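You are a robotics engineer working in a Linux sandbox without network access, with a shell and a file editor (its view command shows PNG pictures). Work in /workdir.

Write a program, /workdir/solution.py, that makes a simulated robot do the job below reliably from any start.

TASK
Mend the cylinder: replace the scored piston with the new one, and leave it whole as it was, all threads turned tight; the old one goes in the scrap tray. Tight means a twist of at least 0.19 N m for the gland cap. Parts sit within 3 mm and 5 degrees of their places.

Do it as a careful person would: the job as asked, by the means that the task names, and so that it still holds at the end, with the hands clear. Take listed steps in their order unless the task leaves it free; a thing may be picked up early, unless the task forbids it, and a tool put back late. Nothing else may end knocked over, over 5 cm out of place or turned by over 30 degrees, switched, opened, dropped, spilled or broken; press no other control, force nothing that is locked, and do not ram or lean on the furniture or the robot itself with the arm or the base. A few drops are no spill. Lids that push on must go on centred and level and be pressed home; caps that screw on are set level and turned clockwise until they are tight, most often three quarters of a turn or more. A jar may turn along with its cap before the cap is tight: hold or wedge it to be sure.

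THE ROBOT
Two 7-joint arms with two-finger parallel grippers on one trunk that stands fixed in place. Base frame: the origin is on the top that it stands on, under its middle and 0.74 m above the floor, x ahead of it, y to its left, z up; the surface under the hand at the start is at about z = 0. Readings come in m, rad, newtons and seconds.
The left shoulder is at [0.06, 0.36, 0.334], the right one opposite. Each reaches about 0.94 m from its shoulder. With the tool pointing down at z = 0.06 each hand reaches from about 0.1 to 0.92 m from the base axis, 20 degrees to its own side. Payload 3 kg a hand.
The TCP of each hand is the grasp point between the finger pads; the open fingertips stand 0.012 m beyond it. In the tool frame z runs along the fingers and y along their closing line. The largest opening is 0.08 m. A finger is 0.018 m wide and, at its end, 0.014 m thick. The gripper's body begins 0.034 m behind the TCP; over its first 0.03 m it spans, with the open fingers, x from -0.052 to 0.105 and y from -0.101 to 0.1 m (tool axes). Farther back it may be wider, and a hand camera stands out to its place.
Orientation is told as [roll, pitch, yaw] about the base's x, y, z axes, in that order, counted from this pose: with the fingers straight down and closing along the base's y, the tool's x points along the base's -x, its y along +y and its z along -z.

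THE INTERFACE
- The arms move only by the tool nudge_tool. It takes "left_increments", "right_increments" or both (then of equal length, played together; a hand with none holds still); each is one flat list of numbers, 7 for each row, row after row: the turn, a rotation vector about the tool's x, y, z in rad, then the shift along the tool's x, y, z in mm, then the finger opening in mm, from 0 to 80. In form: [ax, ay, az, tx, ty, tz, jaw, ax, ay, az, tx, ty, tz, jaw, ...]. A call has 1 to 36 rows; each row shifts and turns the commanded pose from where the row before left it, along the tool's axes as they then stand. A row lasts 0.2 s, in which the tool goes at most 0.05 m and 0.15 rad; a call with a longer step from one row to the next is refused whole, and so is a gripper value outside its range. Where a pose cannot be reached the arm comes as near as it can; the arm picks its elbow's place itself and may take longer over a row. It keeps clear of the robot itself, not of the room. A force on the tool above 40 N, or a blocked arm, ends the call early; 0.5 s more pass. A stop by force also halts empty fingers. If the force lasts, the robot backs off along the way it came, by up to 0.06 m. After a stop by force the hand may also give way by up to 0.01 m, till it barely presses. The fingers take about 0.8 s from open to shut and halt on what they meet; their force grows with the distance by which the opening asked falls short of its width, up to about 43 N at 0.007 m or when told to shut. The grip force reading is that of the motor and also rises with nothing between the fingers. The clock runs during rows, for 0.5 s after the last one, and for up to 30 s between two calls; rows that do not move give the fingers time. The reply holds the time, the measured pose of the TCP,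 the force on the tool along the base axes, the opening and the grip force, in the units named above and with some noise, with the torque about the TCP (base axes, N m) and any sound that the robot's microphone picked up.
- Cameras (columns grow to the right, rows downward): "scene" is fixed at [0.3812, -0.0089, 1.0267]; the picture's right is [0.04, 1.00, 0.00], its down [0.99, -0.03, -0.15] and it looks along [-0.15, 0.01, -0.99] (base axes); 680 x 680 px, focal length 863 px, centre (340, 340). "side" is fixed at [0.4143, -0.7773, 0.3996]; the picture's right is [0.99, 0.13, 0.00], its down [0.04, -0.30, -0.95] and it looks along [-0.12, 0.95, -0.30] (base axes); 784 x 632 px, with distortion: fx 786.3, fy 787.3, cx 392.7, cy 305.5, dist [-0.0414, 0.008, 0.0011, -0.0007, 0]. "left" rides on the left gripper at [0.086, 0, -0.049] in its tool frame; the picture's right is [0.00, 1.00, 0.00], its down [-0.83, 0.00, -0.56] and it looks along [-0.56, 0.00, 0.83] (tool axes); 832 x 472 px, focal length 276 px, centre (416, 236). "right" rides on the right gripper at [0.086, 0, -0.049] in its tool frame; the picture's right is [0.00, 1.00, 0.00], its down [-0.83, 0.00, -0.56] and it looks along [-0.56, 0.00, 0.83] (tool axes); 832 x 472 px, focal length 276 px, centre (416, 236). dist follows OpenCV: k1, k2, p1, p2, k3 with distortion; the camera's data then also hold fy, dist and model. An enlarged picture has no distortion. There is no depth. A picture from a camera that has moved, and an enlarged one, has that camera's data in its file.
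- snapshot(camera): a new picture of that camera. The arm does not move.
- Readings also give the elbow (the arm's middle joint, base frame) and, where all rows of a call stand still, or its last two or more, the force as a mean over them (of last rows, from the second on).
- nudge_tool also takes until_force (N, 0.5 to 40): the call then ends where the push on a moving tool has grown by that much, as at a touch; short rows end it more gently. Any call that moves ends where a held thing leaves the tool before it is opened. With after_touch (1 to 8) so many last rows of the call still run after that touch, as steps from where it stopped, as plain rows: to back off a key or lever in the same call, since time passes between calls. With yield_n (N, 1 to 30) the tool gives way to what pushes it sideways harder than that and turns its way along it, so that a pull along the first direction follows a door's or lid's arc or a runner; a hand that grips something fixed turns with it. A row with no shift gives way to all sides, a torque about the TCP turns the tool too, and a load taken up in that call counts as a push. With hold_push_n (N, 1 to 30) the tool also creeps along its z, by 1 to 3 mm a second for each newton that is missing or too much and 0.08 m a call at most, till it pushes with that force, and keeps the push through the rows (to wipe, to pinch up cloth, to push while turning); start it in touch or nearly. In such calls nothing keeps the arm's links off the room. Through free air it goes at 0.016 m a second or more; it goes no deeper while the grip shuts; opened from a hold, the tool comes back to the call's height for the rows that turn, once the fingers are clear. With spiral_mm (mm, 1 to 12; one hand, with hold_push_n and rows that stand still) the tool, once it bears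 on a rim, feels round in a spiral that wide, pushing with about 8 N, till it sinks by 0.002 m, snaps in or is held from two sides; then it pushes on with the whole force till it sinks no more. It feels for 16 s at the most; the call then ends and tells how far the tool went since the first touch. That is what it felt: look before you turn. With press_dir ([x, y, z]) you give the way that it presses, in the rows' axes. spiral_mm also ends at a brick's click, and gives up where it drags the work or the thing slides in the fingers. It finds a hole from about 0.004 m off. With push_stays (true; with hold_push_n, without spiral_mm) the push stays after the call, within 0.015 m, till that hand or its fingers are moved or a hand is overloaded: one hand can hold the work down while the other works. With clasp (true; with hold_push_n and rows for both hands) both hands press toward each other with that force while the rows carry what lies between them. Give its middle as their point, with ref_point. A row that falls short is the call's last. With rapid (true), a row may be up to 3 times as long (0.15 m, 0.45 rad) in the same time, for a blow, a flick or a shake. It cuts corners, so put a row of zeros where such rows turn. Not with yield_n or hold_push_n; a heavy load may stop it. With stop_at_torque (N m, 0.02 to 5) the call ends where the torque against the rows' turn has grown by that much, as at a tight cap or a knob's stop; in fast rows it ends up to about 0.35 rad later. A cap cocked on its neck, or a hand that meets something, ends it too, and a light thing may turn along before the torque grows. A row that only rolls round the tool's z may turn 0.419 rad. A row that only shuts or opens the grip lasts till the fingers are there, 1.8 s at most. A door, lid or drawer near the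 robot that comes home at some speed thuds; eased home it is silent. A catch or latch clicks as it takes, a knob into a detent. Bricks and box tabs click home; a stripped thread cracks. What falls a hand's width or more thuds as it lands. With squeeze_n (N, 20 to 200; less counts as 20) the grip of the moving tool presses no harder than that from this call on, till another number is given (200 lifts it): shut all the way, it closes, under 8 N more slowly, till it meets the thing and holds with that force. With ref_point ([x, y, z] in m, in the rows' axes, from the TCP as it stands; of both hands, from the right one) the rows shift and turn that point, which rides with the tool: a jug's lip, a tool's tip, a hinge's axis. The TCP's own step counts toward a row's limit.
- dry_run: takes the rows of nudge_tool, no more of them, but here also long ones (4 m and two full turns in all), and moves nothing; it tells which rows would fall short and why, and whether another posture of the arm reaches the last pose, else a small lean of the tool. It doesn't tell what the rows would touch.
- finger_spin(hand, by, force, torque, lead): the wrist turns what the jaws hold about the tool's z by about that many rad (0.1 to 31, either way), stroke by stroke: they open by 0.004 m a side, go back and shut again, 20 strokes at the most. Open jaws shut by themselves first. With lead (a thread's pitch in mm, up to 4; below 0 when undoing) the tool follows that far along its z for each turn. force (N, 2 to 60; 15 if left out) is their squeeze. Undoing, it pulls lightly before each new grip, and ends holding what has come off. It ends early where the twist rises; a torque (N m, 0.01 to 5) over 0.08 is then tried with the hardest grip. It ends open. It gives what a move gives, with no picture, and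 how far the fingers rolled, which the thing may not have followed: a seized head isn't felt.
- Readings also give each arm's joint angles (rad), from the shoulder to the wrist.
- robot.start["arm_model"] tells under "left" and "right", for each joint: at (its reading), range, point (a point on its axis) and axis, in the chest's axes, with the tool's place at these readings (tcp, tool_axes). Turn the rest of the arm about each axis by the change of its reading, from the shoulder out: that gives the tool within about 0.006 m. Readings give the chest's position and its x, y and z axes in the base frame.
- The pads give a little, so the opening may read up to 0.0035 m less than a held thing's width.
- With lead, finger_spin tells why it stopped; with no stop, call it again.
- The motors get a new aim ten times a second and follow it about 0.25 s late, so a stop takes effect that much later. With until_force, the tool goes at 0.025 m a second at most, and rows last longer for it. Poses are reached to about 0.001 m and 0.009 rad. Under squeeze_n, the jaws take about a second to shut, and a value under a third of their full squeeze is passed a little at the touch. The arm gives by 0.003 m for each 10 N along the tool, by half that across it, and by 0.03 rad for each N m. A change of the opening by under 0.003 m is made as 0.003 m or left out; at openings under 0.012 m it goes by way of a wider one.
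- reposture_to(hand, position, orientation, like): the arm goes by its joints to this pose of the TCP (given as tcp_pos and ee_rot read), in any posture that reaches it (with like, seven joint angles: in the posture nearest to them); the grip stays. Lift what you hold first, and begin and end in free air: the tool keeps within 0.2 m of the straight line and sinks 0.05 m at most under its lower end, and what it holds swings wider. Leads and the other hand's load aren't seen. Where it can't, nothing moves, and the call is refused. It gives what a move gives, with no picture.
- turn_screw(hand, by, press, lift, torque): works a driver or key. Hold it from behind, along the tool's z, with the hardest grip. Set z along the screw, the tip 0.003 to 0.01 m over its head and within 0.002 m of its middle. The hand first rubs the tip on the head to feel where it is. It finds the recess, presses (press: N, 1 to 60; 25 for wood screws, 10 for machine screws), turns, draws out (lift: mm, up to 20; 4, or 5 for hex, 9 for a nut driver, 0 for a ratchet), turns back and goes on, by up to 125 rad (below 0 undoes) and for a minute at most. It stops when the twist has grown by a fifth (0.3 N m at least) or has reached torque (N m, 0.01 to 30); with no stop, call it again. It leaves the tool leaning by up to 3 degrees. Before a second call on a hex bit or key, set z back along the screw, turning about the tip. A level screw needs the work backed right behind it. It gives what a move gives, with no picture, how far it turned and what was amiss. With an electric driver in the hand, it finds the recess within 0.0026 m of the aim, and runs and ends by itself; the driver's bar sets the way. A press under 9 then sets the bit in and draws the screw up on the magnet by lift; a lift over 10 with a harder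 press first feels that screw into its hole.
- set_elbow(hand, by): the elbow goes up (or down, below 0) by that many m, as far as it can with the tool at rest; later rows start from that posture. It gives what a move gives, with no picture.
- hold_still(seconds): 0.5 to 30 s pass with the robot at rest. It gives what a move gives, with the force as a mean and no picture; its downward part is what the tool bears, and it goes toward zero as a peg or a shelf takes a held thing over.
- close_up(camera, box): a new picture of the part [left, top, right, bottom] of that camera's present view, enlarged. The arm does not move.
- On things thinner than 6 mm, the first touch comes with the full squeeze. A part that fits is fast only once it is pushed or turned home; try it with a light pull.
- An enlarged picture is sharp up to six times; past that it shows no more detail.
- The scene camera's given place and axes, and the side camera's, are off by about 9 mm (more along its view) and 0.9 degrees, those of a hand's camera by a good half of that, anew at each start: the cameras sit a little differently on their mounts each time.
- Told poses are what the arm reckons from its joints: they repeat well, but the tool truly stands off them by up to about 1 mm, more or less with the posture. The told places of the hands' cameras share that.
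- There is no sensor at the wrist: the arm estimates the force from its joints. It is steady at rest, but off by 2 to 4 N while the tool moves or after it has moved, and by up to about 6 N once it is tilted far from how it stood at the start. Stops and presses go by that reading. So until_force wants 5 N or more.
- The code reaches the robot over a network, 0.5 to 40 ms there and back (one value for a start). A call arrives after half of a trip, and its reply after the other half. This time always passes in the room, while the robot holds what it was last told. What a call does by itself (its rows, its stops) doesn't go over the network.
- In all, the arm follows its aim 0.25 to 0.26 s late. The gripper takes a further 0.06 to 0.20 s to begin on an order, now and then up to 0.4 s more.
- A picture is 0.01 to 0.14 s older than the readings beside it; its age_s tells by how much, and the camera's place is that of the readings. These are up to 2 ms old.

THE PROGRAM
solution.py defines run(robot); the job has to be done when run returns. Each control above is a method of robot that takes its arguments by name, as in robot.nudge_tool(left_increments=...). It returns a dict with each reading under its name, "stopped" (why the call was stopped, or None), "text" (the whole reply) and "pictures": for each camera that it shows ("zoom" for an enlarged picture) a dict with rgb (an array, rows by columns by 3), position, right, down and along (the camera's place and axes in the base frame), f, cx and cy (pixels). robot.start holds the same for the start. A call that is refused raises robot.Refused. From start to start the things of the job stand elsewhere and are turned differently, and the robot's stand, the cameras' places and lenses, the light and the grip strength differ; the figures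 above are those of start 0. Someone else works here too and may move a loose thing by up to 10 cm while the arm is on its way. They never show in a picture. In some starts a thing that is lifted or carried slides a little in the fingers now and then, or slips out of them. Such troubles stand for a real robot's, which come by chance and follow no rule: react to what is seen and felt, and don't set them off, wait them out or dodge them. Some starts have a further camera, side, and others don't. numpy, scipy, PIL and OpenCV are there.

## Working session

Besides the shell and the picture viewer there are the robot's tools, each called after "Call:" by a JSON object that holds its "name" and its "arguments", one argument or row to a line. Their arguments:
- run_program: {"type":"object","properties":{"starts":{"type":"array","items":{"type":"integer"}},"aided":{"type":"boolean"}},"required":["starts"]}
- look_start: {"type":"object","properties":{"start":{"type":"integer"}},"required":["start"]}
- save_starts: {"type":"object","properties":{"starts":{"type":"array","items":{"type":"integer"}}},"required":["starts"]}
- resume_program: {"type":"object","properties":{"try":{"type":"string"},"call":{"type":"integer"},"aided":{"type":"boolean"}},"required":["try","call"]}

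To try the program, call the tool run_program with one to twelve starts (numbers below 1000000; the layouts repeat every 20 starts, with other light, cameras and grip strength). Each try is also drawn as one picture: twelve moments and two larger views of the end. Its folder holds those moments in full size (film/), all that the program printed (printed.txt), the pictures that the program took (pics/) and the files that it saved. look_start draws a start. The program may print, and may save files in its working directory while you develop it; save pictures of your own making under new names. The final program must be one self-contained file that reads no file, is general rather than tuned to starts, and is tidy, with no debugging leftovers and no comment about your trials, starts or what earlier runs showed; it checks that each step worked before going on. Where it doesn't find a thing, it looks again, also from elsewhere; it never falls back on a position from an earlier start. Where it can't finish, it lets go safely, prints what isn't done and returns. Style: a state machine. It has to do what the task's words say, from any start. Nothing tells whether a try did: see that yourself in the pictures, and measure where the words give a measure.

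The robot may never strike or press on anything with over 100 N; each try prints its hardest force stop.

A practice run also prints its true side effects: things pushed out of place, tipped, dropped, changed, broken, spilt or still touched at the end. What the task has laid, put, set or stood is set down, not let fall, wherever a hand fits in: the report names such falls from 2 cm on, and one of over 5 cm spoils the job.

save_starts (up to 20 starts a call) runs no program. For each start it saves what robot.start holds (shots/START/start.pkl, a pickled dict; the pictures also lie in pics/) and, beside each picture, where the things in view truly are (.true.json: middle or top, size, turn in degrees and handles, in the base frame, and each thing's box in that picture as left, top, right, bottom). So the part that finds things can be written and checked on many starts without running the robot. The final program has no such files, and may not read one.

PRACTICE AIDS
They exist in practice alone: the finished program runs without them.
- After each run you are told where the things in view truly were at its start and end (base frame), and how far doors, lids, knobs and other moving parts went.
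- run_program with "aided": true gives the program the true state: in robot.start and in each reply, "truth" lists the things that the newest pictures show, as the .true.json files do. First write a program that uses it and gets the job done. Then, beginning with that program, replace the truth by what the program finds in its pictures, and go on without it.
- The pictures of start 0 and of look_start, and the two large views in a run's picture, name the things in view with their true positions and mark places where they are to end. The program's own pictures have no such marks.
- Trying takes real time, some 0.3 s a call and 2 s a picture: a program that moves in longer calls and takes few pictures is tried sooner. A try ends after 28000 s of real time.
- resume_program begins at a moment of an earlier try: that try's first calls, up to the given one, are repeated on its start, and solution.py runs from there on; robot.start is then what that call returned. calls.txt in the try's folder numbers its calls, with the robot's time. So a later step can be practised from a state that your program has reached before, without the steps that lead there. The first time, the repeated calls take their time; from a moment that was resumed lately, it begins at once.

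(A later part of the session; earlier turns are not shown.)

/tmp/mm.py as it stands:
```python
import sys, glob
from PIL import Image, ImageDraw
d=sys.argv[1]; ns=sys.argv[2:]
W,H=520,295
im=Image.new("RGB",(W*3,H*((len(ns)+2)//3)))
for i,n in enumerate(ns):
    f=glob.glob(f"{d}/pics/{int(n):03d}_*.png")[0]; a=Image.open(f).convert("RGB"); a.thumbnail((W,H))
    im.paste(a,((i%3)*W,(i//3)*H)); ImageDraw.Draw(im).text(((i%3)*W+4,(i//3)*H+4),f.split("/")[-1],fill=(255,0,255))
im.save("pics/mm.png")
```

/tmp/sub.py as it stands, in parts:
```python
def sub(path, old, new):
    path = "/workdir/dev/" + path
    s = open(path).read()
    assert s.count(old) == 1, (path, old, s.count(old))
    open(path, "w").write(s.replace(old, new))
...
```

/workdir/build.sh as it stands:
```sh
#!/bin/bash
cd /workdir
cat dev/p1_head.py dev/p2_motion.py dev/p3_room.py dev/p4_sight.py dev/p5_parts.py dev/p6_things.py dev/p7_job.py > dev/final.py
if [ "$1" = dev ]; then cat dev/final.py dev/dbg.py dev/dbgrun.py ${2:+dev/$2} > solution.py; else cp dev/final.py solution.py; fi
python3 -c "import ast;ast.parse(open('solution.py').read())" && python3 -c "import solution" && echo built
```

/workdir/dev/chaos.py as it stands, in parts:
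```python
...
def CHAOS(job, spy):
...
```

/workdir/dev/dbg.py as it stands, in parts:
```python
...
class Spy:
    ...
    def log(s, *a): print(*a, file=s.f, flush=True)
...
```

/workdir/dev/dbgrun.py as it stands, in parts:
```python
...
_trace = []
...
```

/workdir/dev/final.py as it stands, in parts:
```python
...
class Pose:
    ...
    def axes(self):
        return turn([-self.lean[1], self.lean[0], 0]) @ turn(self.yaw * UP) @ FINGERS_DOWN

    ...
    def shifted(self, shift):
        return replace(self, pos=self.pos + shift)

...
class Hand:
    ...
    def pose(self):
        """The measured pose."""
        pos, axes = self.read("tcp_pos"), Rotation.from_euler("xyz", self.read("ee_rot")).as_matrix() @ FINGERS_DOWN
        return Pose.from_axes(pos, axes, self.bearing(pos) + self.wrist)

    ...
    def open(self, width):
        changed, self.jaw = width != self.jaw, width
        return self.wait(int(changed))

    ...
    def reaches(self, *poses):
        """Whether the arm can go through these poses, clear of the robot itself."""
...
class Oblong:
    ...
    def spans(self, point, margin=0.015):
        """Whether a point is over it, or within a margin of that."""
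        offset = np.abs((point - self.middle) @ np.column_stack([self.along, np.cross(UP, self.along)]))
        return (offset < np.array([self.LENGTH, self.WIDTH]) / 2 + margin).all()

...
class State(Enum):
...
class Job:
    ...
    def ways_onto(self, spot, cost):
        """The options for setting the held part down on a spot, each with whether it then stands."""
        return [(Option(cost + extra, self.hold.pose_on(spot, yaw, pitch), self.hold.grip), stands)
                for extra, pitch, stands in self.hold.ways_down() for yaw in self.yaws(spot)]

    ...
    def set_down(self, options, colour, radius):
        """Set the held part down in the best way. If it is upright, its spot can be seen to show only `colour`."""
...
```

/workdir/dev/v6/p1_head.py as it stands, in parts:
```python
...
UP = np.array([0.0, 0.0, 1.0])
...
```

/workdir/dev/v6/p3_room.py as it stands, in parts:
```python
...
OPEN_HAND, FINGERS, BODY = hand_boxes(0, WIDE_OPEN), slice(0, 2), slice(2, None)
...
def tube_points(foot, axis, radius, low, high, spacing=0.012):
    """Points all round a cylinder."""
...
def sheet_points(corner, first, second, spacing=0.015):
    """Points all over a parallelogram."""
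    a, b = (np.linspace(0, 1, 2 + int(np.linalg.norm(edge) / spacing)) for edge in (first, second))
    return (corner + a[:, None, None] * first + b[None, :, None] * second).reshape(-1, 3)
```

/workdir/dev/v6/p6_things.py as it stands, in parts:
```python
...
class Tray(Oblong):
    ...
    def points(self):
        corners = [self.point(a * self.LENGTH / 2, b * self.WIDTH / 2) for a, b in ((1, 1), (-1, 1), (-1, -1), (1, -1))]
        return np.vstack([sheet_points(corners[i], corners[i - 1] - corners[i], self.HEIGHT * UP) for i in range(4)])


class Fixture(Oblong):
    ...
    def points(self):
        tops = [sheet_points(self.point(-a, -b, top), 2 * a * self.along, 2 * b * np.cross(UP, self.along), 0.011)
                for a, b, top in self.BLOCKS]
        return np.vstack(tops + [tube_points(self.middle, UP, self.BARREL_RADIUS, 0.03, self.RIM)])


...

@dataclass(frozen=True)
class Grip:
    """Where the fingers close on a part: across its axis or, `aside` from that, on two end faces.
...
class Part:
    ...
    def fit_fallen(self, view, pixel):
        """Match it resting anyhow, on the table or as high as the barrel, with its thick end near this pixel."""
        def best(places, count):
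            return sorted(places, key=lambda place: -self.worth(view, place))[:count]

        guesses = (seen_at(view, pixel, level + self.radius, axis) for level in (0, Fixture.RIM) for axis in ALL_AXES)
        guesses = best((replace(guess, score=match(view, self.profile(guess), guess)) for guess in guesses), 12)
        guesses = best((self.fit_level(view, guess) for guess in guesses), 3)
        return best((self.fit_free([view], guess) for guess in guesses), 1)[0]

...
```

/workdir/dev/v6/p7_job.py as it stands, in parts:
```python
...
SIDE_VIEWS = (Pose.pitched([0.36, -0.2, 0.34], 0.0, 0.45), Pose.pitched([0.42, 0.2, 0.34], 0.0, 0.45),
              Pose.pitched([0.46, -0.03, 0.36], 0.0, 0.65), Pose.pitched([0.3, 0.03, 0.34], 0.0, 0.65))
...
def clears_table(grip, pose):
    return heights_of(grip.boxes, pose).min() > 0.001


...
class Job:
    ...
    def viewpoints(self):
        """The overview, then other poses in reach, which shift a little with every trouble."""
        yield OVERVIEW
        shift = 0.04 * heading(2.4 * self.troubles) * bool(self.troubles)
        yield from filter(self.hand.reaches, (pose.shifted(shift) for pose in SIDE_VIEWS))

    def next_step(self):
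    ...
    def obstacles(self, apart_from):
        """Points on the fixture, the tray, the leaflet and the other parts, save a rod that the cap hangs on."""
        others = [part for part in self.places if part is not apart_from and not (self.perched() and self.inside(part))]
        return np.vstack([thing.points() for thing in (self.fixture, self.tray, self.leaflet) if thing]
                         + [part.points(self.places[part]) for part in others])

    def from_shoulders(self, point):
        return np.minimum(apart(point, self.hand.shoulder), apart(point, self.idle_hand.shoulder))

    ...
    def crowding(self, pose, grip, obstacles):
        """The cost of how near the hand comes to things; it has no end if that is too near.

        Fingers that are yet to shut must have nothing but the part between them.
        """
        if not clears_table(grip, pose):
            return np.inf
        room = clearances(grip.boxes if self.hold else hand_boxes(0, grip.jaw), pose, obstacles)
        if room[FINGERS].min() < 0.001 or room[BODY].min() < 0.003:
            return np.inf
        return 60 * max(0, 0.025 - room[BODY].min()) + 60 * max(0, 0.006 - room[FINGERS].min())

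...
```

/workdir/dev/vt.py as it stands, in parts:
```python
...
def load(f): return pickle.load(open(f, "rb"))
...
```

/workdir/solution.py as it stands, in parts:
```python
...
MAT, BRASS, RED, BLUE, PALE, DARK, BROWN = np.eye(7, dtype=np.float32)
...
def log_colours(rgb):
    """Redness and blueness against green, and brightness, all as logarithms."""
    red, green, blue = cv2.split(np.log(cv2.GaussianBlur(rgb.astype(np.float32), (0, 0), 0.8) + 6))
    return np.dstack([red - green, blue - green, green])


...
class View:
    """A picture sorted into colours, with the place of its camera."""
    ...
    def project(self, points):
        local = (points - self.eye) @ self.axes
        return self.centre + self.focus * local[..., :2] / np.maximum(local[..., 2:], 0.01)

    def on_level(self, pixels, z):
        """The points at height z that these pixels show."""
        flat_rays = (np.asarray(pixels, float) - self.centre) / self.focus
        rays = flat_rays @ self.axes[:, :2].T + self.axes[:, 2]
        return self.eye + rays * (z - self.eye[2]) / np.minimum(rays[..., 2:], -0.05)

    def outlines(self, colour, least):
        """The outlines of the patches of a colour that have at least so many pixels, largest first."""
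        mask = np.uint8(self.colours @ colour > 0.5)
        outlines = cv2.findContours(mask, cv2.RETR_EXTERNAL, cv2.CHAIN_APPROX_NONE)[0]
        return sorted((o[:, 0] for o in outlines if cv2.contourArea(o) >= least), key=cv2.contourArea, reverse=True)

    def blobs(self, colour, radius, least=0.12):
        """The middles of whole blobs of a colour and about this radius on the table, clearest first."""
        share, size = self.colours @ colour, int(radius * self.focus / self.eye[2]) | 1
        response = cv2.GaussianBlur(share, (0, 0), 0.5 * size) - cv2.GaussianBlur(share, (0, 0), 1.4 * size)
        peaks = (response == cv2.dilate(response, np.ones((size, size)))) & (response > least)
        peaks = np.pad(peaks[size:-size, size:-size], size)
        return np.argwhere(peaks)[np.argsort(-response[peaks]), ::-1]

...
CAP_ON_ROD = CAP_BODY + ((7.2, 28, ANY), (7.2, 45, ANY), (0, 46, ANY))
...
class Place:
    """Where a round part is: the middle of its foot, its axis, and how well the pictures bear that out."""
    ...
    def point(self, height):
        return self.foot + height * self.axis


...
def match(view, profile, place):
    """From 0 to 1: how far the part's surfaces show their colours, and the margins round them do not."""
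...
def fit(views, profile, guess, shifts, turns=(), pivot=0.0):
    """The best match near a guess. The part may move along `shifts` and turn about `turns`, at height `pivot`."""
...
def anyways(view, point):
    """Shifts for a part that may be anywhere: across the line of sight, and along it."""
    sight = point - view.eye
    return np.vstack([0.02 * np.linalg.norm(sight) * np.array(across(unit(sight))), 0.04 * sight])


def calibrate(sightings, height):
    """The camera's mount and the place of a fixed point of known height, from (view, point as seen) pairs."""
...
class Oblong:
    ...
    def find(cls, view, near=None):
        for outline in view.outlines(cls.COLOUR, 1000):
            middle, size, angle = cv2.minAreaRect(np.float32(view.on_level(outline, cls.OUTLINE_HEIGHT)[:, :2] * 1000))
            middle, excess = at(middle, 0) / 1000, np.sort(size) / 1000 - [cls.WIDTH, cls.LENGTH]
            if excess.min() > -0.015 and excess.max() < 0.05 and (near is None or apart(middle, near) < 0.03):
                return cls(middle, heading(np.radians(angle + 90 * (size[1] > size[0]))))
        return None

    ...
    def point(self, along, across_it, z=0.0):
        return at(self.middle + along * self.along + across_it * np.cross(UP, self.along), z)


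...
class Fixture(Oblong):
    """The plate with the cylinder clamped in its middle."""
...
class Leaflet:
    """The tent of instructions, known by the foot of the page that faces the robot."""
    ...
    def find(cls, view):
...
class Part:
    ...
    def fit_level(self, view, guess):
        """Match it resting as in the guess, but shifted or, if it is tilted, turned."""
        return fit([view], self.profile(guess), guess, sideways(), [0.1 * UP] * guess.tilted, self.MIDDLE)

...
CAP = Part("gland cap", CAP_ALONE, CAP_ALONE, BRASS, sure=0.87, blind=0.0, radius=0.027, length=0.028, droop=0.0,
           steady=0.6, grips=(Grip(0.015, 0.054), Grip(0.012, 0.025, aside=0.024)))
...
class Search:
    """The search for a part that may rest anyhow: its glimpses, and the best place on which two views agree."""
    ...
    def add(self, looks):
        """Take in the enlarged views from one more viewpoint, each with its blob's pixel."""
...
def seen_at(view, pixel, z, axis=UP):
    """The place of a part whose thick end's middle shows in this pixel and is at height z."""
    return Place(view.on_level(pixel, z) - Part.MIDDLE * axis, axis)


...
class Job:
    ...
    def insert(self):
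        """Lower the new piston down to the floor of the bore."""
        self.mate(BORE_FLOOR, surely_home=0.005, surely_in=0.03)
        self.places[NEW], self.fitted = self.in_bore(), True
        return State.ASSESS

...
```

```bash
cd /workdir; python3 - <<'E'
import json, numpy as np
np.set_printoptions(precision=3, suppress=True)
d='/workdir/runs/035_start4005/pics/'
def ray(n,u,v):
    j=json.load(open(d+n+'.json')); fy=j.get('fy',j['f'])
    r=np.array(j['right'])*(u-j['cx'])/j['f']+np.array(j['down'])*(v-j['cy'])/fy+np.array(j['along'])
    return np.array(j['position']), r/np.linalg.norm(r)
def tri(*rs):
    F=[np.eye(3)-np.outer(r,r) for e,r in rs]; return np.linalg.solve(sum(F),sum(f@e for f,(e,r) in zip(F,rs)))
def lvl(n,u,v,z):
    e,r=ray(n,u,v); return e+r*(z-e[2])/r[2]
print(json.load(open(d+'181_side.json')))
print('plate corner +y', tri(ray('180_scene',252,464), ray('182_left',225,738-685)), 'corner -y', tri(ray('180_scene',298,470), ray('182_left',191,733-685)))
print('base edge', lvl('180_scene',225,528,0.04), lvl('180_scene',313,535,0.04), lvl('182_left',258,789-685,0))
print('sill foot', lvl('181_side',0,503,0), lvl('181_side',185,385,0))
print('tent rear', lvl('181_side',176,390,0), 'front', lvl('181_side',307,419,0))
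E
python3 - <<'E'
import pickle, numpy as np
s=pickle.load(open('/workdir/shots/0/start.pkl','rb')) if __import__('os').path.exists('/workdir/shots/0/start.pkl') else None
print(s['arm_model']['left'])
E
```

```text
{'position': [0.2258, 0.6984, 0.4183], 'right': [-0.9697, -0.2442, 0.0], 'down': [-0.0877, 0.3483, -0.9333], 'along': [0.2279, -0.905, -0.3592], 'f': 696.1, 'cx': 392.7, 'cy': 305.5, 'fy': 697.0, 'dist': [-0.0414, 0.008, 0.0011, -0.0007, 0], 'model': 'radial', 'age_s': 0.122}
plate corner +y [0.081 0.02  0.113] corner -y [ 0.079 -0.027  0.118]
base edge [0.006 0.045 0.04 ] [ 0.015 -0.056  0.04 ] [ 0.037 -0.007  0.   ]
sill foot [0.729 0.25  0.   ] [ 0.681 -0.013  0.   ]
tent rear [0.686 0.002 0.   ] front [0.498 0.029 0.   ]
{'at': [0.13683, -0.32882, 0.08971, 2.41536, 0.03421, 1.05505, 0.20595], 'range': [[-2.86234, 2.86234], [-1.72788, 1.72788], [-2.86234, 2.86234], [0.10472, 3.03687], [-2.86234, 2.86234], [-0.57596, 3.12414], [-3.64774, 2.07694]], 'point': [[0.06, 0.36, 0.0], [0.06, 0.36, 0.0], [-0.0411, 0.3739, 0.2991], [0.0349, 0.356, 0.3256], [0.4011, 0.277, 0.2076], [0.4011, 0.277, 0.2076], [0.4872, 0.259, 0.1005]], 'axis': [[0.0, 0.0, -1.0], [0.1363, 0.9907, 0.0], [0.3199, -0.044, -0.9464], [0.2197, 0.9751, 0.0289], [-0.8512, 0.1771, 0.4941], [0.2033, 0.9791, -0.0008], [0.0011, 0.0006, 1.0]], 'slides': [False, False, False, False, False, False, False], 'tcp': [0.487, 0.259, 0.0005], 'tool_axes': [[-1.0, -0.0011, 0.0011], [-0.0011, 1.0, -0.0006], [-0.0011, -0.0006, -1.0]]}
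```

```bash
cd /workdir; cat > /tmp/wall.py <<'E'
import sys, glob, json, pickle; sys.path.insert(0,'/workdir')
from solution import *
from PIL import Image
np.set_printoptions(precision=3, suppress=True)
def pic(f):
    j=json.load(open(f.replace('.png','.json'))); j['rgb']=np.array(Image.open(f).convert('RGB')); return j
ims=[]
for d in sorted(glob.glob('/workdir/runs/033_*')+glob.glob('/workdir/runs/029_*')+glob.glob('/workdir/runs/028_*')):
    p=pic(sorted(glob.glob(d+'/pics/*_left.png'))[1]); mat=np.median(log_colours(p['rgb'][:236]),axis=(0,1)); v=View(p,mat,np.zeros(6))
    o=v.outlines(MAT,20000)[0]; pts=v.on_level(o,0); pts=pts[np.abs(pts[:,1])<0.75]
    fx=Fixture.find(v); lf=Leaflet.find(v)
    c,l=np.histogram(pts[:,0],np.arange(0.55,1.0,0.004)); c=np.convolve(c,np.ones(3),'same')
    print(d[-9:], 'edge', round(l[c.argmax()]+0.002,3), c.max(), 'far', np.percentile(pts[:,0],[90,95,98,100]), 'fixture', fx and fx.middle, 'leaflet foot', lf and lf.foot)
    if len(ims)<6 and d[-1] in '058':
        im=p['rgb'].copy()
        for x,col in ((0.6,(255,255,0)),(0.7,(255,0,0)),(0.8,(0,0,255))):
            q=v.project(np.array([[x,-0.9,0],[x,0.9,0]])).astype(int); cv2.line(im,tuple(map(int,q[0])),tuple(map(int,q[1])),col,1)
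        cv2.putText(im,d[-9:],(5,20),0,0.6,(255,0,255),2); ims.append(im)
Image.fromarray(np.vstack([np.hstack(ims[i:i+2]) for i in (0,2,4)])).save('/workdir/pics/mm.png')
E
python3 /tmp/wall.py
```

```text
_start200 edge 0.764 215.0 far [0.753 0.762 0.769 0.805] fixture [ 0.288 -0.004  0.   ] leaflet foot [ 0.516 -0.099  0.   ]
_start201 edge 0.804 87.0 far [0.743 0.796 0.806 0.835] fixture [ 0.33  -0.003  0.   ] leaflet foot [ 0.524 -0.04   0.   ]
_start202 edge 0.744 174.0 far [0.725 0.743 0.749 0.79 ] fixture [0.279 0.003 0.   ] leaflet foot [0.479 0.006 0.   ]
_start203 edge 0.812 116.0 far [0.732 0.803 0.813 0.818] fixture [ 0.333 -0.053  0.   ] leaflet foot [ 0.507 -0.058  0.   ]
_start204 edge 0.76 204.0 far [0.745 0.76  0.764 0.764] fixture [ 0.29  -0.099  0.   ] leaflet foot [ 0.465 -0.126  0.   ]
_start205 edge 0.7 123.0 far [0.688 0.706 0.728 0.736] fixture [ 0.24  -0.103  0.   ] leaflet foot [ 0.453 -0.169  0.   ]
_start206 edge 0.764 264.0 far [0.762 0.768 0.769 0.77 ] fixture [ 0.569 -0.031  0.   ] leaflet foot [0.517 0.07  0.   ]
_start207 edge 0.556 152.0 far [0.783 0.815 0.832 0.845] fixture [ 0.337 -0.04   0.   ] leaflet foot [0.558 0.035 0.   ]
_start208 edge 0.776 208.0 far [0.764 0.777 0.779 0.779] fixture [0.546 0.04  0.   ] leaflet foot [0.468 0.126 0.   ]
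_start209 edge 0.824 185.0 far [0.807 0.825 0.826 0.829] fixture [ 0.341 -0.051  0.   ] leaflet foot [ 0.507 -0.164  0.   ]
_start210 edge 0.804 103.0 far [0.762 0.804 0.814 0.822] fixture [ 0.594 -0.118  0.   ] leaflet foot [ 0.5 -0.   0. ]
_start211 edge 0.752 137.0 far [0.726 0.754 0.757 0.757] fixture [ 0.279 -0.103  0.   ] leaflet foot [ 0.475 -0.048  0.   ]
_start312 edge 0.812 126.0 far [0.776 0.803 0.812 0.816] fixture [ 0.328 -0.048  0.   ] leaflet foot [ 0.533 -0.142  0.   ]
_start313 edge 0.816 125.0 far [0.752 0.812 0.819 0.82 ] fixture [ 0.333 -0.057  0.   ] leaflet foot [ 0.418 -0.187  0.   ]
_start314 edge 0.716 184.0 far [0.711 0.713 0.723 0.723] fixture [ 0.236 -0.103  0.   ] leaflet foot [ 0.431 -0.037  0.   ]
_start315 edge 0.804 155.0 far [0.784 0.805 0.807 0.818] fixture [ 0.609 -0.028  0.   ] leaflet foot [0.549 0.08  0.   ]
_start316 edge 0.832 193.0 far [0.817 0.833 0.833 0.835] fixture [ 0.347 -0.048  0.   ] leaflet foot [0.545 0.062 0.   ]
_start317 edge 0.784 164.0 far [0.759 0.785 0.789 0.811] fixture [ 0.327 -0.047  0.   ] leaflet foot [ 0.535 -0.152  0.   ]
_start318 edge 0.812 109.0 far [0.763 0.804 0.812 0.859] fixture [ 0.334 -0.     0.   ] leaflet foot [ 0.512 -0.08   0.   ]
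_start319 edge 0.816 156.0 far [0.793 0.813 0.82  0.863] fixture [ 0.614 -0.061  0.   ] leaflet foot [0.515 0.047 0.   ]
_start320 edge 0.752 190.0 far [0.738 0.751 0.754 0.802] fixture [0.286 0.001 0.   ] leaflet foot [ 0.513 -0.105  0.   ]
_start324 edge 0.744 184.0 far [0.729 0.75  0.75  0.75 ] fixture [ 0.283 -0.094  0.   ] leaflet foot [ 0.457 -0.119  0.   ]
_start328 edge 0.76 202.0 far [0.746 0.758 0.762 0.762] fixture [0.539 0.027 0.   ] leaflet foot [0.463 0.114 0.   ]
_start333 edge 0.82 128.0 far [0.76  0.816 0.822 0.823] fixture [ 0.336 -0.05   0.   ] leaflet foot [ 0.422 -0.18   0.   ]
start4001 edge 0.816 123.0 far [0.772 0.81  0.817 0.859] fixture [0.334 0.003 0.   ] leaflet foot [ 0.531 -0.031  0.   ]
start4002 edge 0.772 165.0 far [0.752 0.77  0.78  0.806] fixture [ 0.514 -0.216  0.   ] leaflet foot [ 0.473 -0.072  0.   ]
start4003 edge 0.616 99.0 far [0.706 0.797 0.814 0.828] fixture [ 0.328 -0.048  0.   ] leaflet foot [ 0.508 -0.065  0.   ]
start4005 edge 0.736 139.0 far [0.708 0.732 0.739 0.74 ] fixture [ 0.234 -0.105  0.   ] leaflet foot [ 0.451 -0.176  0.   ]
start4006 edge 0.756 216.0 far [0.745 0.759 0.76  0.761] fixture [ 0.559 -0.019  0.   ] leaflet foot [0.51  0.081 0.   ]
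start4007 edge 0.804 132.0 far [0.776 0.809 0.815 0.819] fixture [ 0.335 -0.047  0.   ] leaflet foot [0.551 0.025 0.   ]
start4009 edge 0.816 144.0 far [0.783 0.813 0.817 0.82 ] fixture [ 0.329 -0.052  0.   ] leaflet foot [ 0.497 -0.168  0.   ]
start4010 edge 0.804 110.0 far [0.783 0.805 0.819 0.823] fixture [ 0.596 -0.116  0.   ] leaflet foot [ 0.5   -0.003  0.   ]
start4011 edge 0.744 147.0 far [0.727 0.745 0.748 0.757] fixture [ 0.285 -0.094  0.   ] leaflet foot [ 0.479 -0.036  0.   ]
start4018 edge 0.812 109.0 far [0.756 0.803 0.813 0.848] fixture [ 0.336 -0.001  0.   ] leaflet foot [ 0.515 -0.083  0.   ]
start4024 edge 0.772 134.0 far [0.753 0.771 0.774 0.775] fixture [ 0.288 -0.099  0.   ] leaflet foot [ 0.468 -0.126  0.   ]
start4034 edge 0.692 164.0 far [0.697 0.697 0.706 0.707] fixture [ 0.231 -0.104  0.   ] leaflet foot [ 0.423 -0.037  0.   ]
```

View /workdir/pics/mm.png

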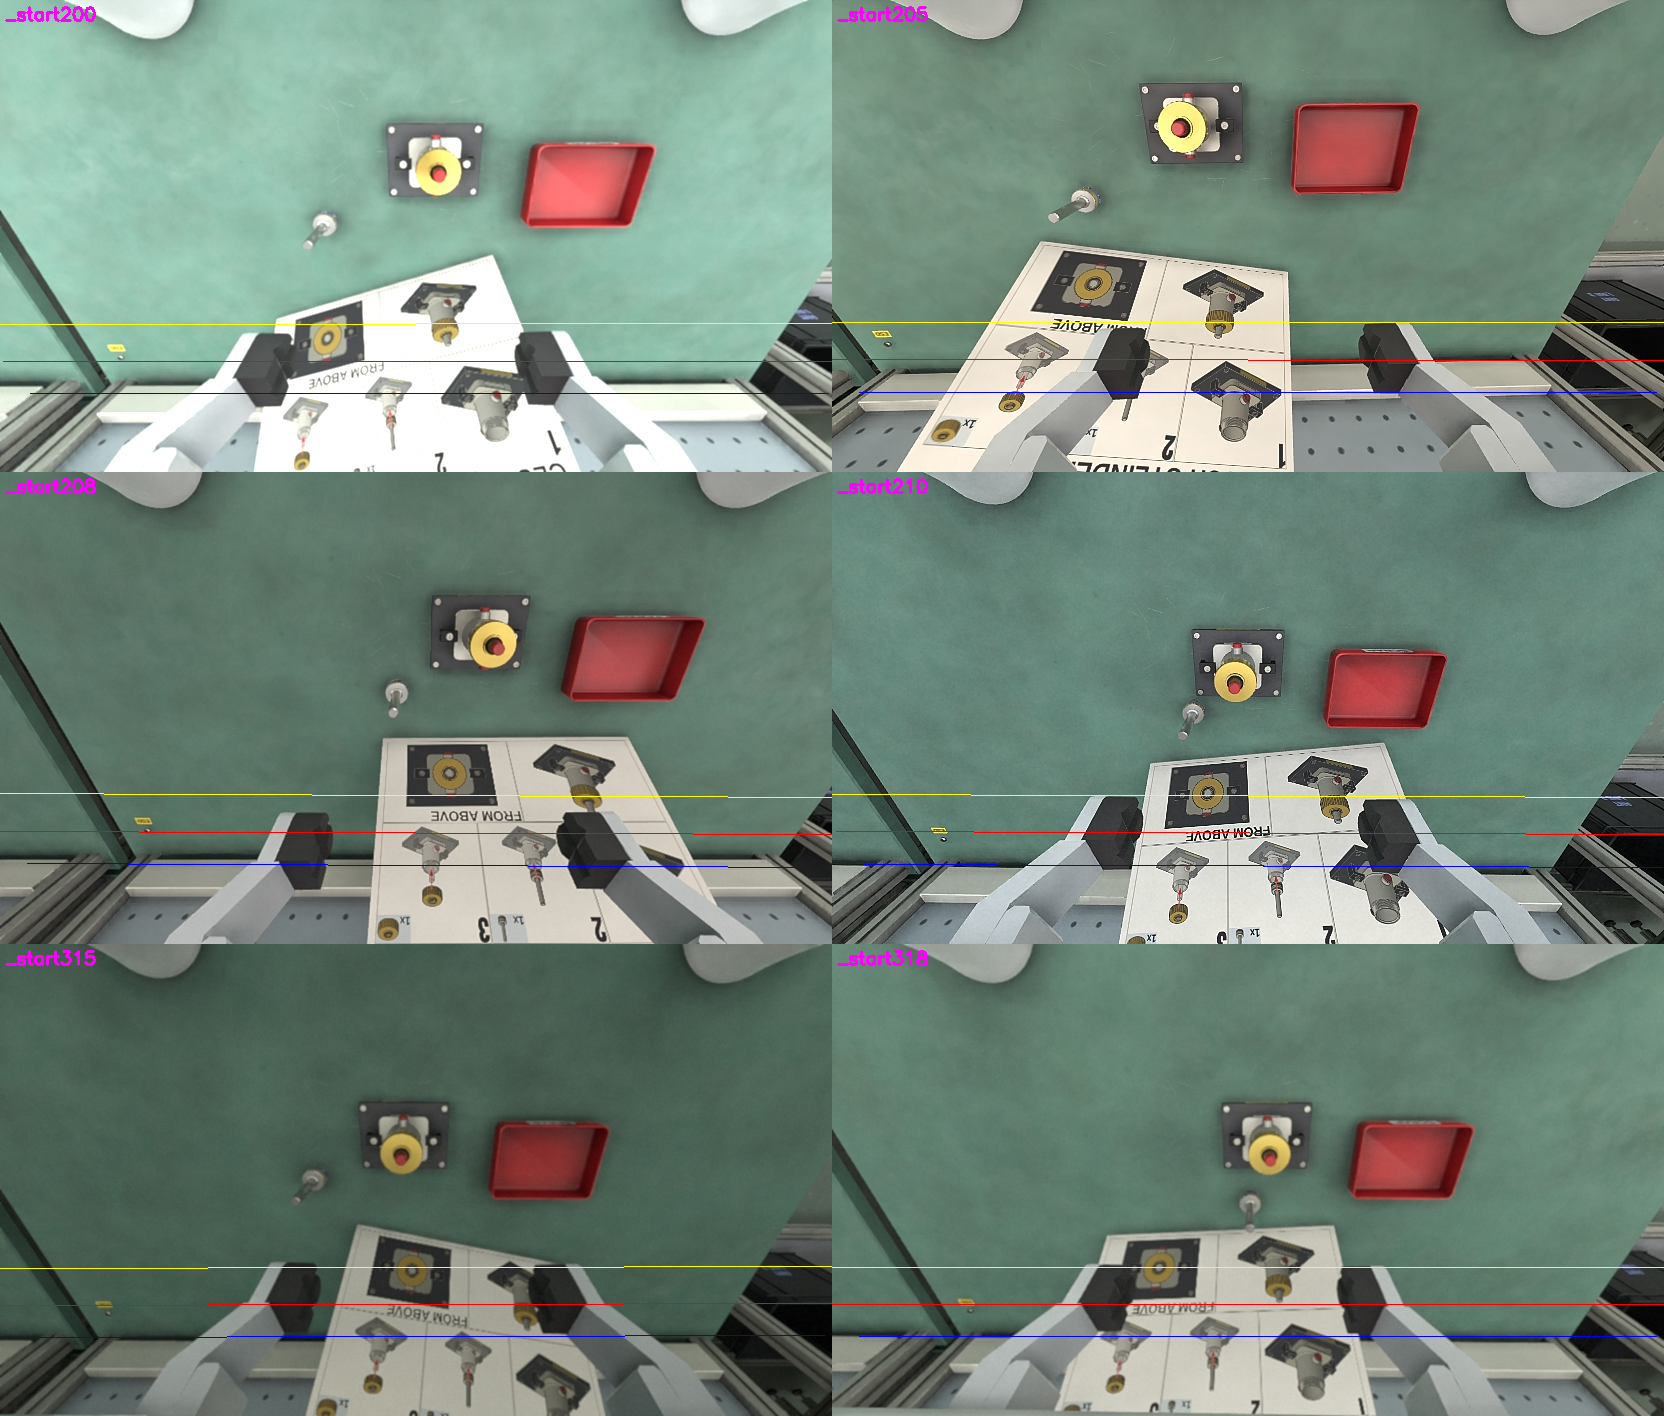

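```bash
cd /workdir; cat > /tmp/r4007.py <<'E'
import sys, glob, json; sys.path.insert(0,'/workdir')
from solution import *
from PIL import Image
np.set_printoptions(precision=3, suppress=True)
d='/workdir/runs/033_start4007/pics/'
def pic(n):
    f=glob.glob(d+f'{n:03d}_*.png')[0]
    j=json.load(open(f.replace('.png','.json'))); j['rgb']=np.array(Image.open(f).convert('RGB')); return j
mat=np.median(log_colours(pic(4)['rgb'][:236]),axis=(0,1))
mount=np.zeros(6); V=lambda n: View(pic(n),mat,mount)
S=[]
for n in (5,9,13):
    v=V(n); g=max((Place(np.array([0.335+x,-0.05+y,0.077])) for x in np.linspace(-.018,.018,7) for y in np.linspace(-.018,.018,7)), key=lambda g: match(v,CAP_ON_ROD,g))
    c=fit([v],CAP_ON_ROD,g,anyways(v,g.foot)); S.append((v,c.point(0.013)))
mount,mid,w=calibrate(S,0.087); print(mount,mid,w)
print(sorted(f[-12:] for f in glob.glob(d+'1[0-8]*.png')))
def sh(p): return f"foot {p.foot} axis {p.axis} score {p.score:.2f}"
def looks(n, z):
    v=V(n); b=v.blobs(BRASS,0.027); spots=v.on_level(b,0.027); s=spots[np.argmin(spots[:,0])]; c=V(z); return c, c.project(s)
for a,az,b,bz,h in ((126,129,132,134,140),(145,148,151,153,162),(167,170,173,175,182)):
    se=Search(CAP)
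    for n,z in ((a,az),(b,bz)):
        c,px=looks(n,z); print(n,'level',sh(CAP.fit_level(c,seen_at(c,px,0.013)))); se.add([(c,px)]); print('   fallen', sh(se.glimpses[-1][1]))
    print('  joint',sh(se.best)); print('  home', sh(CAP.fit_level(V(h),se.best)))
E
python3 /tmp/r4007.py
```

```text
[-0.003 -0.004  0.001 -0.005  0.001 -0.   ] [ 0.334 -0.05   0.087] 0.32626893301038773
['100_left.png', '101_zoom.png', '102_zoom.png', '103_zoom.png', '106_left.png', '107_zoom.png', '112_left.png', '113_zoom.png', '114_zoom.png', '115_zoom.png', '120_left.png', '121_zoom.png', '126_left.png', '127_zoom.png', '128_zoom.png', '129_zoom.png', '132_left.png', '133_zoom.png', '134_zoom.png', '139_left.png', '140_zoom.png', '145_left.png', '146_zoom.png', '147_zoom.png', '148_zoom.png', '151_left.png', '152_zoom.png', '153_zoom.png', '161_left.png', '162_zoom.png', '167_left.png', '168_zoom.png', '169_zoom.png', '170_zoom.png', '173_left.png', '174_zoom.png', '175_zoom.png', '181_left.png', '182_zoom.png']
126 level foot [ 0.137 -0.035  0.   ] axis [0. 0. 1.] score 0.00Traceback (most recent call last):
  File "/tmp/r4007.py", line 23, in <module>
    c,px=looks(n,z); print(n,'level',sh(CAP.fit_level(c,seen_at(c,px,0.013)))); se.add([(c,px)]); print('   fallen', sh(se.glimpses[-1][1]))
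                                                                                                                        ~~~~~~~~~~~^^^^
IndexError: list index out of range
```

```bash
cd /workdir; sed -i 's/((126,129,132,134,140),(145,148,151,153,162),(167,170,173,175,182))/((126,128,132,134,140),(145,147,151,153,162),(167,169,173,175,182))/' /tmp/r4007.py; python3 /tmp/r4007.py | tail -18; python3 /tmp/mm.py runs/033_start4007 128 134 140 147 153 162
```

```text
126 level foot [ 0.122 -0.035  0.   ] axis [0. 0. 1.] score 0.90
   fallen foot [ 0.133 -0.039  0.025] axis [-0.755  0.282 -0.592] score 0.83
132 level foot [ 0.123 -0.035  0.   ] axis [0. 0. 1.] score 0.95
   fallen foot [ 0.136 -0.048  0.023] axis [-0.663  0.703 -0.257] score 0.88
  joint foot [ 0.133 -0.035  0.036] axis [-0.79  -0.041 -0.612] score 0.82
  home foot [ 0.109 -0.017  0.036] axis [-0.78   0.128 -0.612] score 0.46
145 level foot [ 0.123 -0.035  0.   ] axis [0. 0. 1.] score 0.90
   fallen foot [ 0.133 -0.031  0.025] axis [-0.76  -0.289 -0.582] score 0.83
151 level foot [ 0.123 -0.035  0.   ] axis [0. 0. 1.] score 0.94
   fallen foot [ 0.137 -0.043  0.023] axis [-0.824  0.454 -0.338] score 0.88
  joint foot [ 0.131 -0.04   0.036] axis [-0.691  0.373 -0.619] score 0.82
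  home foot [ 0.143 -0.047  0.036] axis [-0.681  0.39  -0.619] score 0.69
167 level foot [ 0.123 -0.035  0.   ] axis [0. 0. 1.] score 0.90
   fallen foot [ 0.133 -0.032  0.025] axis [-0.752 -0.212 -0.624] score 0.83
173 level foot [ 0.123 -0.035  0.   ] axis [0. 0. 1.] score 0.94
   fallen foot [ 0.124 -0.036  0.023] axis [-0.039  0.058 -0.998] score 0.89
  joint foot [ 0.123 -0.035  0.   ] axis [0. 0. 1.] score 0.92
  home foot [ 0.123 -0.036  0.   ] axis [0. 0. 1.] score 0.95
```

View /workdir/pics/mm.png

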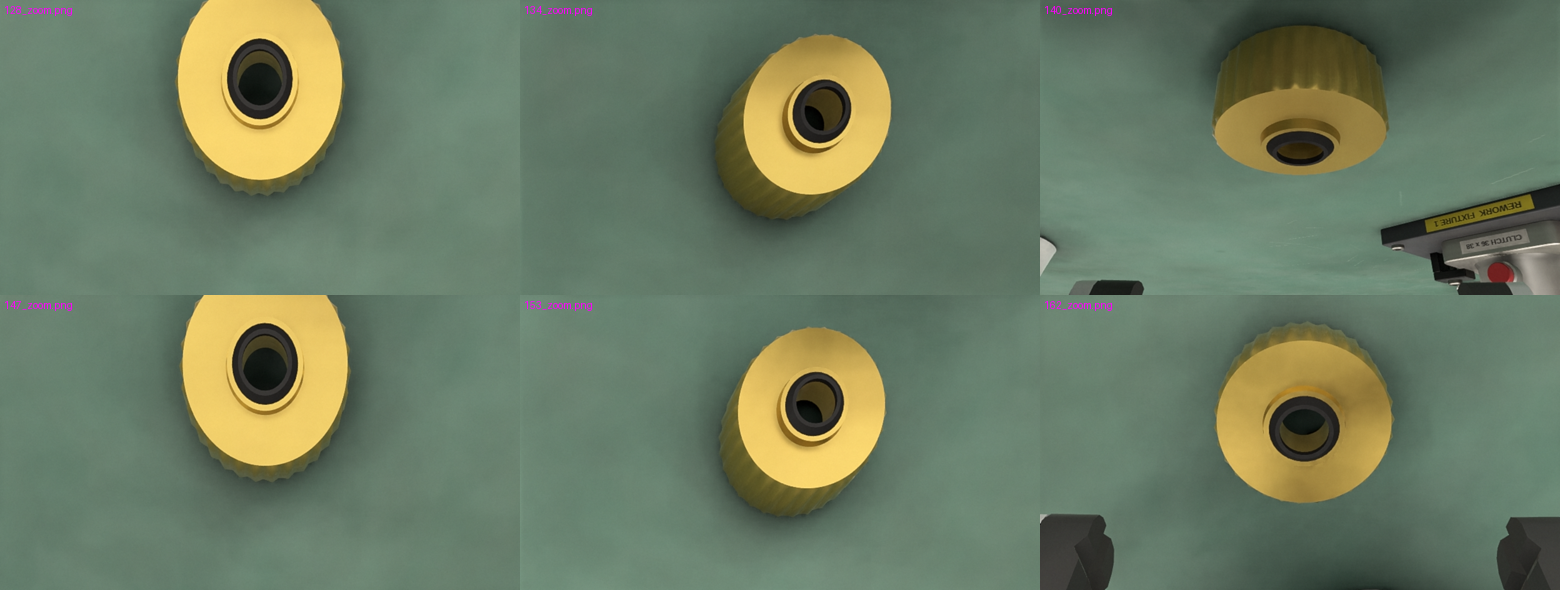

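```bash
cd /workdir; cat /tmp/b.py; cat /tmp/bench.py; grep -n "heights_of\|self.leaflet\|UP = " dev/p?_*.py
```

```text
# offline check of the planner with a stand-in robot
import sys, pickle, time; sys.path.insert(0,'/workdir')
import os; os.chdir('/tmp')
from solution import *
import solution
class R:
    class Refused(Exception): pass
    start=pickle.load(open('/workdir/shots/3/start.pkl','rb'))
    def dry_run(s,**k): return dict(text='every row is in reach')
    def log(s,*a): print(*a)
r=R(); solution._LOG.append(r); j=Job(r)
j.fixture=Fixture(np.array([.335,-.05,0]),np.array([0,1.,0])); j.tray=Tray(np.array([.37,.17,0]),np.array([0,1.,0])); j.leaflet=Leaflet(np.array([.47,-.05,0]),heading(0.26),0.21)
j.places={CAP:Place(np.array([.196,.065,0]))}
class Stop(Exception): pass
def travel(g): raise Stop
j.travel=travel
def trial(part,place):
    t=time.time(); j.hold=None; print('--',part.name,place.foot,place.axis.round(2))
    o=j.choose(j.grips_on(part,place),part); j.hold=Hold.of(part,o.grip,place,o.pose); print('  ways',j.hold.ways_down(),round(time.time()-t,1))
    for f in ((j.scrap,) if part is OLD else (j.put_down,j.insert if part is NEW else j.seat)[:1+place.upright]):
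        try: f()
        except Stop: print('  ',round(time.time()-t,1))
trial(NEW,Place(np.array([.3225,-.158,.0199]),unit(np.array([.974,.17,-.149]))))
trial(NEW,Place(np.array([.272,-.144,.017]),unit(np.array([.62,.74,.27]))))
trial(NEW,Place(np.array([.3,-.3,.0199]),unit(np.array([.974,.17,-.149]))))
trial(NEW,Place(np.array([.276,-.196,0])))
trial(OLD,Place(np.array([.335,-.05,0.026])))
trial(OLD,Place(np.array([.3,.07,.0199]),unit(np.array([.974,.17,-.149]))))
j.places={NEW:Place(np.array([.335,-.05,0.026]))}
trial(CAP,Place(np.array([.3,-.2,0])))
trial(CAP,Place(np.array([.3,-.2,0.026]),-UP))
trial(CAP,Place(np.array([.3,-.2,0.027]),heading(1.)))
import sys; sys.path.insert(0,'/workdir/dev')
from vt import *
cases=pickle.load(open('/tmp/cases.pkl','rb'))
P={p.name:p for p in (OLD,NEW,CAP)}
def variant(part,view,pixel,axes,slides,keep=3):
    guesses=[]
    for axis in axes:
        base=seen_at(view,pixel,part.radius,axis)
        for s in slides:
            g=Place(base.point(s),axis); guesses.append(replace(g,score=match(view,part.profile(g),g)))
    guesses.sort(key=lambda g:-part.worth(view,g))
    distinct=[g for n,g in enumerate(guesses) if all(g.axis@b.axis<0.7 for b in guesses[:n])]
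    return max((part.fit_free([view],g) for g in distinct[:keep]),key=lambda p:part.worth(view,p))
def two(part,view,pixel,first=8,keep=3,cone=0.93,slides=(0,0.006)):
    guesses=[]
    for axis in ALL_AXES:
        base=seen_at(view,pixel,part.radius,axis)
        for s in slides:
            g=Place(base.point(s),axis); guesses.append(replace(g,score=match(view,part.profile(g),g)))
    guesses.sort(key=lambda g:-part.worth(view,g))
    distinct=[]
    for g in guesses:
        if all(g.axis@b.axis<cone for b in distinct): distinct.append(g)
    rough=sorted((part.fit_level(view,g) for g in distinct[:first]),key=lambda g:-part.worth(view,g))
    return max((part.fit_free([view],g) for g in rough[:keep]),key=lambda p:part.worth(view,p))
V={'plain':lambda p,v,x:two(p,v,x,10,3,0.93,(0.0,)),'two':two,'two12':lambda p,v,x:two(p,v,x,12,3),'two0':lambda p,v,x:two(p,v,x,10,3,0.93,(0.003,)),
   'base':lambda p,v,x:p.fit_fallen(v,x),
   'slide3':lambda p,v,x:variant(p,v,x,ALL_AXES,(-0.005,0,0.005)),
   'slide4':lambda p,v,x:variant(p,v,x,ALL_AXES,(-0.004,0,0.004,0.008)),
  }
name=sys.argv[1]; only=sys.argv[2] if len(sys.argv)>2 else ''
out=[]; t=time.time()
for c in cases:
    if only not in c['part']: continue
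    w=load(c['f']); view=View(w['cam'],c['mat'],np.zeros(6)); part=P[c['part']]
    r=V[name](part,view,np.array([415.5,235.5])); tilt=np.degrees(np.arccos(np.clip(r.axis[2],-1,1)))
    out.append((c['f'],c['part'],part.worth(view,r),tilt,c['truth']['tilt']))
pickle.dump(out,open(f'/tmp/bench_{name}_{only}.pkl','wb'))
for p in P:
    s=np.array([(o[2],abs(o[3]-o[4])) for o in out if o[1]==p])
    if len(s): print(name,p,len(s),'>.5',(s[:,0]>0.5).sum(),'>.7',(s[:,0]>0.7).sum(),'>.5 & tilt ok',((s[:,0]>0.5)&(s[:,1]<25)).sum(),'mean',s[:,0].mean().round(3))
print('sec/case',(time.time()-t)/len(out))
dev/p1_head.py:17:UP = np.array([0.0, 0.0, 1.0])
dev/p3_room.py:25:def heights_of(boxes, pose):
dev/p7_job.py:38:    return heights_of(grip.boxes, pose).min() > 0.001
dev/p7_job.py:95:        self.fixture = self.tray = self.leaflet = None
dev/p7_job.py:161:                self.leaflet = Leaflet.find(view) or self.leaflet
dev/p7_job.py:425:        for points in finger_outlines(self.hand.pose) + ([self.leaflet.points()] if self.leaflet else []):
dev/p7_job.py:486:        return np.vstack([thing.points() for thing in (self.fixture, self.tray, self.leaflet) if thing]
dev/p7_job.py:505:        return pose.shifted(UP * max(shallow, 0.0025 - heights_of(grip.boxes, pose)[0]))
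dev/p7_job.py:577:        lowest = heights_of(OPEN_HAND, pose).min()
dev/p7_job.py:592:        page = self.leaflet.points() if self.leaflet else np.full((1, 3), 9.0)
```

```bash
cd /workdir; ls /tmp/cases.pkl; (cd /tmp; python3 /tmp/bench.py base > /tmp/bench_before.txt 2>&1); cat /tmp/bench_before.txt
python3 - <<'E'
import sys; sys.path.insert(0,'/tmp')
from sub import sub
sub("p1_head.py", "UP = np.array([0.0, 0.0, 1.0])", "AHEAD, UP = np.array([1.0, 0.0, 0.0]), np.array([0.0, 0.0, 1.0])")
sub("p3_room.py", '''def heights_of(boxes, pose):
    """How high each of the hand's boxes is above the table."""
    x, y, z = pose.axes[2]
    return pose.pos[2] + (boxes * [x, -abs(y), z]).min(axis=1).sum(axis=1)
''', '''def farthest(boxes, pose, way):
    """How far each of the hand's boxes reaches along a direction."""
    x, y, z = way @ pose.axes
    return way @ pose.pos + (boxes * [x, abs(y), z]).max(axis=1).sum(axis=1)


def heights_of(boxes, pose):
    """How high each of the hand's boxes is above the table."""
    return -farthest(boxes, pose, -UP)
''')
sub("p6_things.py", '''@dataclass(frozen=True)
class Grip:''', '''def find_wall(view):
    """How far ahead the bench's back wall is, which rises from the mat's far edge."""
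    edge = view.on_level(np.vstack(view.outlines(MAT, 20000) + [np.zeros((0, 2))]), 0)
    ahead = edge[np.abs(edge[:, 1]) < 0.75, 0]
    return np.percentile(ahead, 98) if len(ahead) else np.inf


# The post between the arms, and the plate that stands out from it.
POST = np.vstack([tube_points(np.zeros(3), UP, 0.05, 0, 0.16, 0.02),
                  sheet_points(np.array([0.04, -0.025, 0.115]), 0.04 * AHEAD, 0.05 * np.cross(UP, AHEAD))])


@dataclass(frozen=True)
class Grip:''')
sub("p6_things.py", '''        guesses = best((self.fit_level(view, guess) for guess in guesses), 3)
''', '''        guesses = best((self.fit_level(view, guess) for guess in guesses + [seen_at(view, pixel, self.MIDDLE)]), 3)
''')
sub("p7_job.py", '''        self.fixture = self.tray = self.leaflet = None
''', '''        self.fixture = self.tray = self.leaflet = None
        self.wall = np.inf
''')
sub("p7_job.py", '''                self.leaflet = Leaflet.find(view) or self.leaflet
''', '''                self.leaflet, self.wall = Leaflet.find(view) or self.leaflet, find_wall(view)
''')
sub("p7_job.py", '''        yield from filter(self.hand.reaches, (pose.shifted(shift) for pose in SIDE_VIEWS))
''', '''        poses = (pose.shifted(shift) for pose in SIDE_VIEWS)
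        yield from (pose for pose in poses if self.clears_wall(pose) and self.hand.reaches(pose))
''')
sub("p7_job.py", '''        """Points on the fixture, the tray, the leaflet and the other parts, save a rod that the cap hangs on."""''',
 '''        """Points on the post, the things on the table and the other parts, save a rod that the cap hangs on."""''')
sub("p7_job.py", '''        return np.vstack([thing.points() for thing in''', '''        return np.vstack([POST] + [thing.points() for thing in''')
sub("p7_job.py", '''    def from_shoulders(self, point):''', '''    def clears_wall(self, pose):
        return farthest(OPEN_HAND, pose, AHEAD).max() < self.wall + 0.01

    def from_shoulders(self, point):''')
sub("p7_job.py", '''        if not clears_table(grip, pose):
            return np.inf
''', '''        if not (clears_table(grip, pose) and self.clears_wall(pose)):
            return np.inf
''')
E
./build.sh; python3 /tmp/lint.py; python3 /tmp/r4007.py | tail -18; ./build.sh dev; python3 /tmp/b.py | grep -c choose;  (cd /tmp; python3 /tmp/bench.py base)
```

```text
/tmp/cases.pkl
Still running in the background as job /tmp/bash_jobs.1000/690d78a1aa46 (pid 12524).
```

```bash
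cat /tmp/bash_jobs.1000/690d78a1aa46/stdout /tmp/bash_jobs.1000/690d78a1aa46/stderr; ps aux | grep bench | head -3; python3 -c "
import pickle; print(len(pickle.load(open('/tmp/cases.pkl','rb'))))"
```

```text
/tmp/cases.pkl
base scored piston 127 >.5 98 >.7 65 >.5 & tilt ok 88 mean 0.685
base new piston 83 >.5 61 >.7 60 >.5 & tilt ok 60 mean 0.633
base gland cap 60 >.5 60 >.7 60 >.5 & tilt ok 53 mean 0.918
sec/case 3.240994353647585
built
1453 lines
126 level foot [ 0.122 -0.035  0.   ] axis [0. 0. 1.] score 0.90
   fallen foot [ 0.122 -0.035  0.001] axis [ 0.042 -0.011  0.999] score 0.92
132 level foot [ 0.123 -0.035  0.   ] axis [0. 0. 1.] score 0.95
   fallen foot [ 0.123 -0.035 -0.   ] axis [-0.     0.001  1.   ] score 0.95
  joint foot [ 0.123 -0.035  0.   ] axis [0. 0. 1.] score 0.90
  home foot [ 0.124 -0.036  0.   ] axis [0. 0. 1.] score 0.95
145 level foot [ 0.123 -0.035  0.   ] axis [0. 0. 1.] score 0.90
   fallen foot [ 0.122 -0.035  0.001] axis [ 0.045 -0.012  0.999] score 0.92
151 level foot [ 0.123 -0.035  0.   ] axis [0. 0. 1.] score 0.94
   fallen foot [ 0.123 -0.035 -0.   ] axis [-0.011  0.013  1.   ] score 0.94
  joint foot [ 0.122 -0.035  0.   ] axis [0. 0. 1.] score 0.92
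  home foot [ 0.124 -0.037  0.   ] axis [0. 0. 1.] score 0.91
167 level foot [ 0.123 -0.035  0.   ] axis [0. 0. 1.] score 0.90
   fallen foot [ 0.122 -0.035  0.001] axis [ 0.044 -0.008  0.999] score 0.92
173 level foot [ 0.123 -0.035  0.   ] axis [0. 0. 1.] score 0.94
   fallen foot [ 0.123 -0.035 -0.002] axis [-0.     0.007  1.   ] score 0.94
  joint foot [ 0.123 -0.035  0.   ] axis [0. 0. 1.] score 0.92
  home foot [ 0.123 -0.036  0.   ] axis [0. 0. 1.] score 0.95
built
20
agent    12779  0.0  0.0   4320  2628 ?        S    02:13   0:00 grep bench
270
```

```bash
cd /workdir; cat dev/chaos.py
```

```text
SEED, ODDS = 3, dict(cap=0.8, old=0.9, new=0.7)
def CHAOS(job, spy):
    rng = np.random.default_rng([SEED] + [int(abs(x) * 1e4) for x in spy.start["left_tcp_pos"] + spy.start["right_tcp_pos"]])
    plan = {}
    for key, part in (("cap", CAP), ("old", OLD), ("new", NEW)):
        if rng.random() < ODDS[key]: plan[part] = int(rng.integers(4, 16))
    late_cap = rng.random() < 0.5
    spy.log("chaos plan", {p.name: n for p, n in plan.items()}, "late cap", late_cap)
    real = Spy.__getattr__(spy, "nudge_tool")
    def nudge(**kw):
        part = job.hold and job.hold.part
        if part in plan and set(kw) == {"left_increments"} and (part is not CAP or job.fitted == late_cap):
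            rows = np.reshape(kw["left_increments"], (-1, 7)).copy()
            moving = np.flatnonzero(np.abs(rows[:, :6]).max(axis=1) > 0)
            k = plan[part]
            if k < len(moving) or (len(moving) and spy.tag not in ("take", "unscrew")):
                k = moving[min(k, len(moving) - 1)]
                del plan[part]
                rows[k:, 6] = job.hold.grip.width * 1000 + 14
                rows = np.vstack([rows[:k + 3], [[0] * 6 + [rows[k, 6]]] * 2, [[0] * 7] * 2])
                spy.log("   CHAOS drop", part.name, "row", k); _trace.append("DROP")
                r = dict(real(left_increments=rows[:36].ravel().tolist())); r["stopped"] = "the held thing left the tool (injected)"
                return r
            plan[part] -= len(moving)
        return real(**kw)
    spy.nudge_tool = nudge
```

```bash
cd /workdir; sed -e 's/SEED, ODDS = 3/SEED, ODDS = 11/' dev/chaos.py > dev/chaos2.py; cat >> dev/chaos2.py <<'E'
    put_down, todo = job.put_down, [rng.random() < 0.6]
    def near_post():
        if todo[0] and job.hold.part is CAP and not job.scrapped:
            todo[0] = False
            spot = np.array([rng.uniform(0.105, 0.13), rng.uniform(-0.08, 0.08), 0])
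            if not job.fixture.spans(spot, 0.035):
                spy.log("   CHAOS post", spot); _trace.append("POST")
                job.set_down([o for o, s in job.ways_onto(spot, 0)], MAT, 0.02)
                return State.ASSESS
        return put_down()
    job.put_down = near_post
E
./build.sh dev chaos2.py
```

```text
built
```

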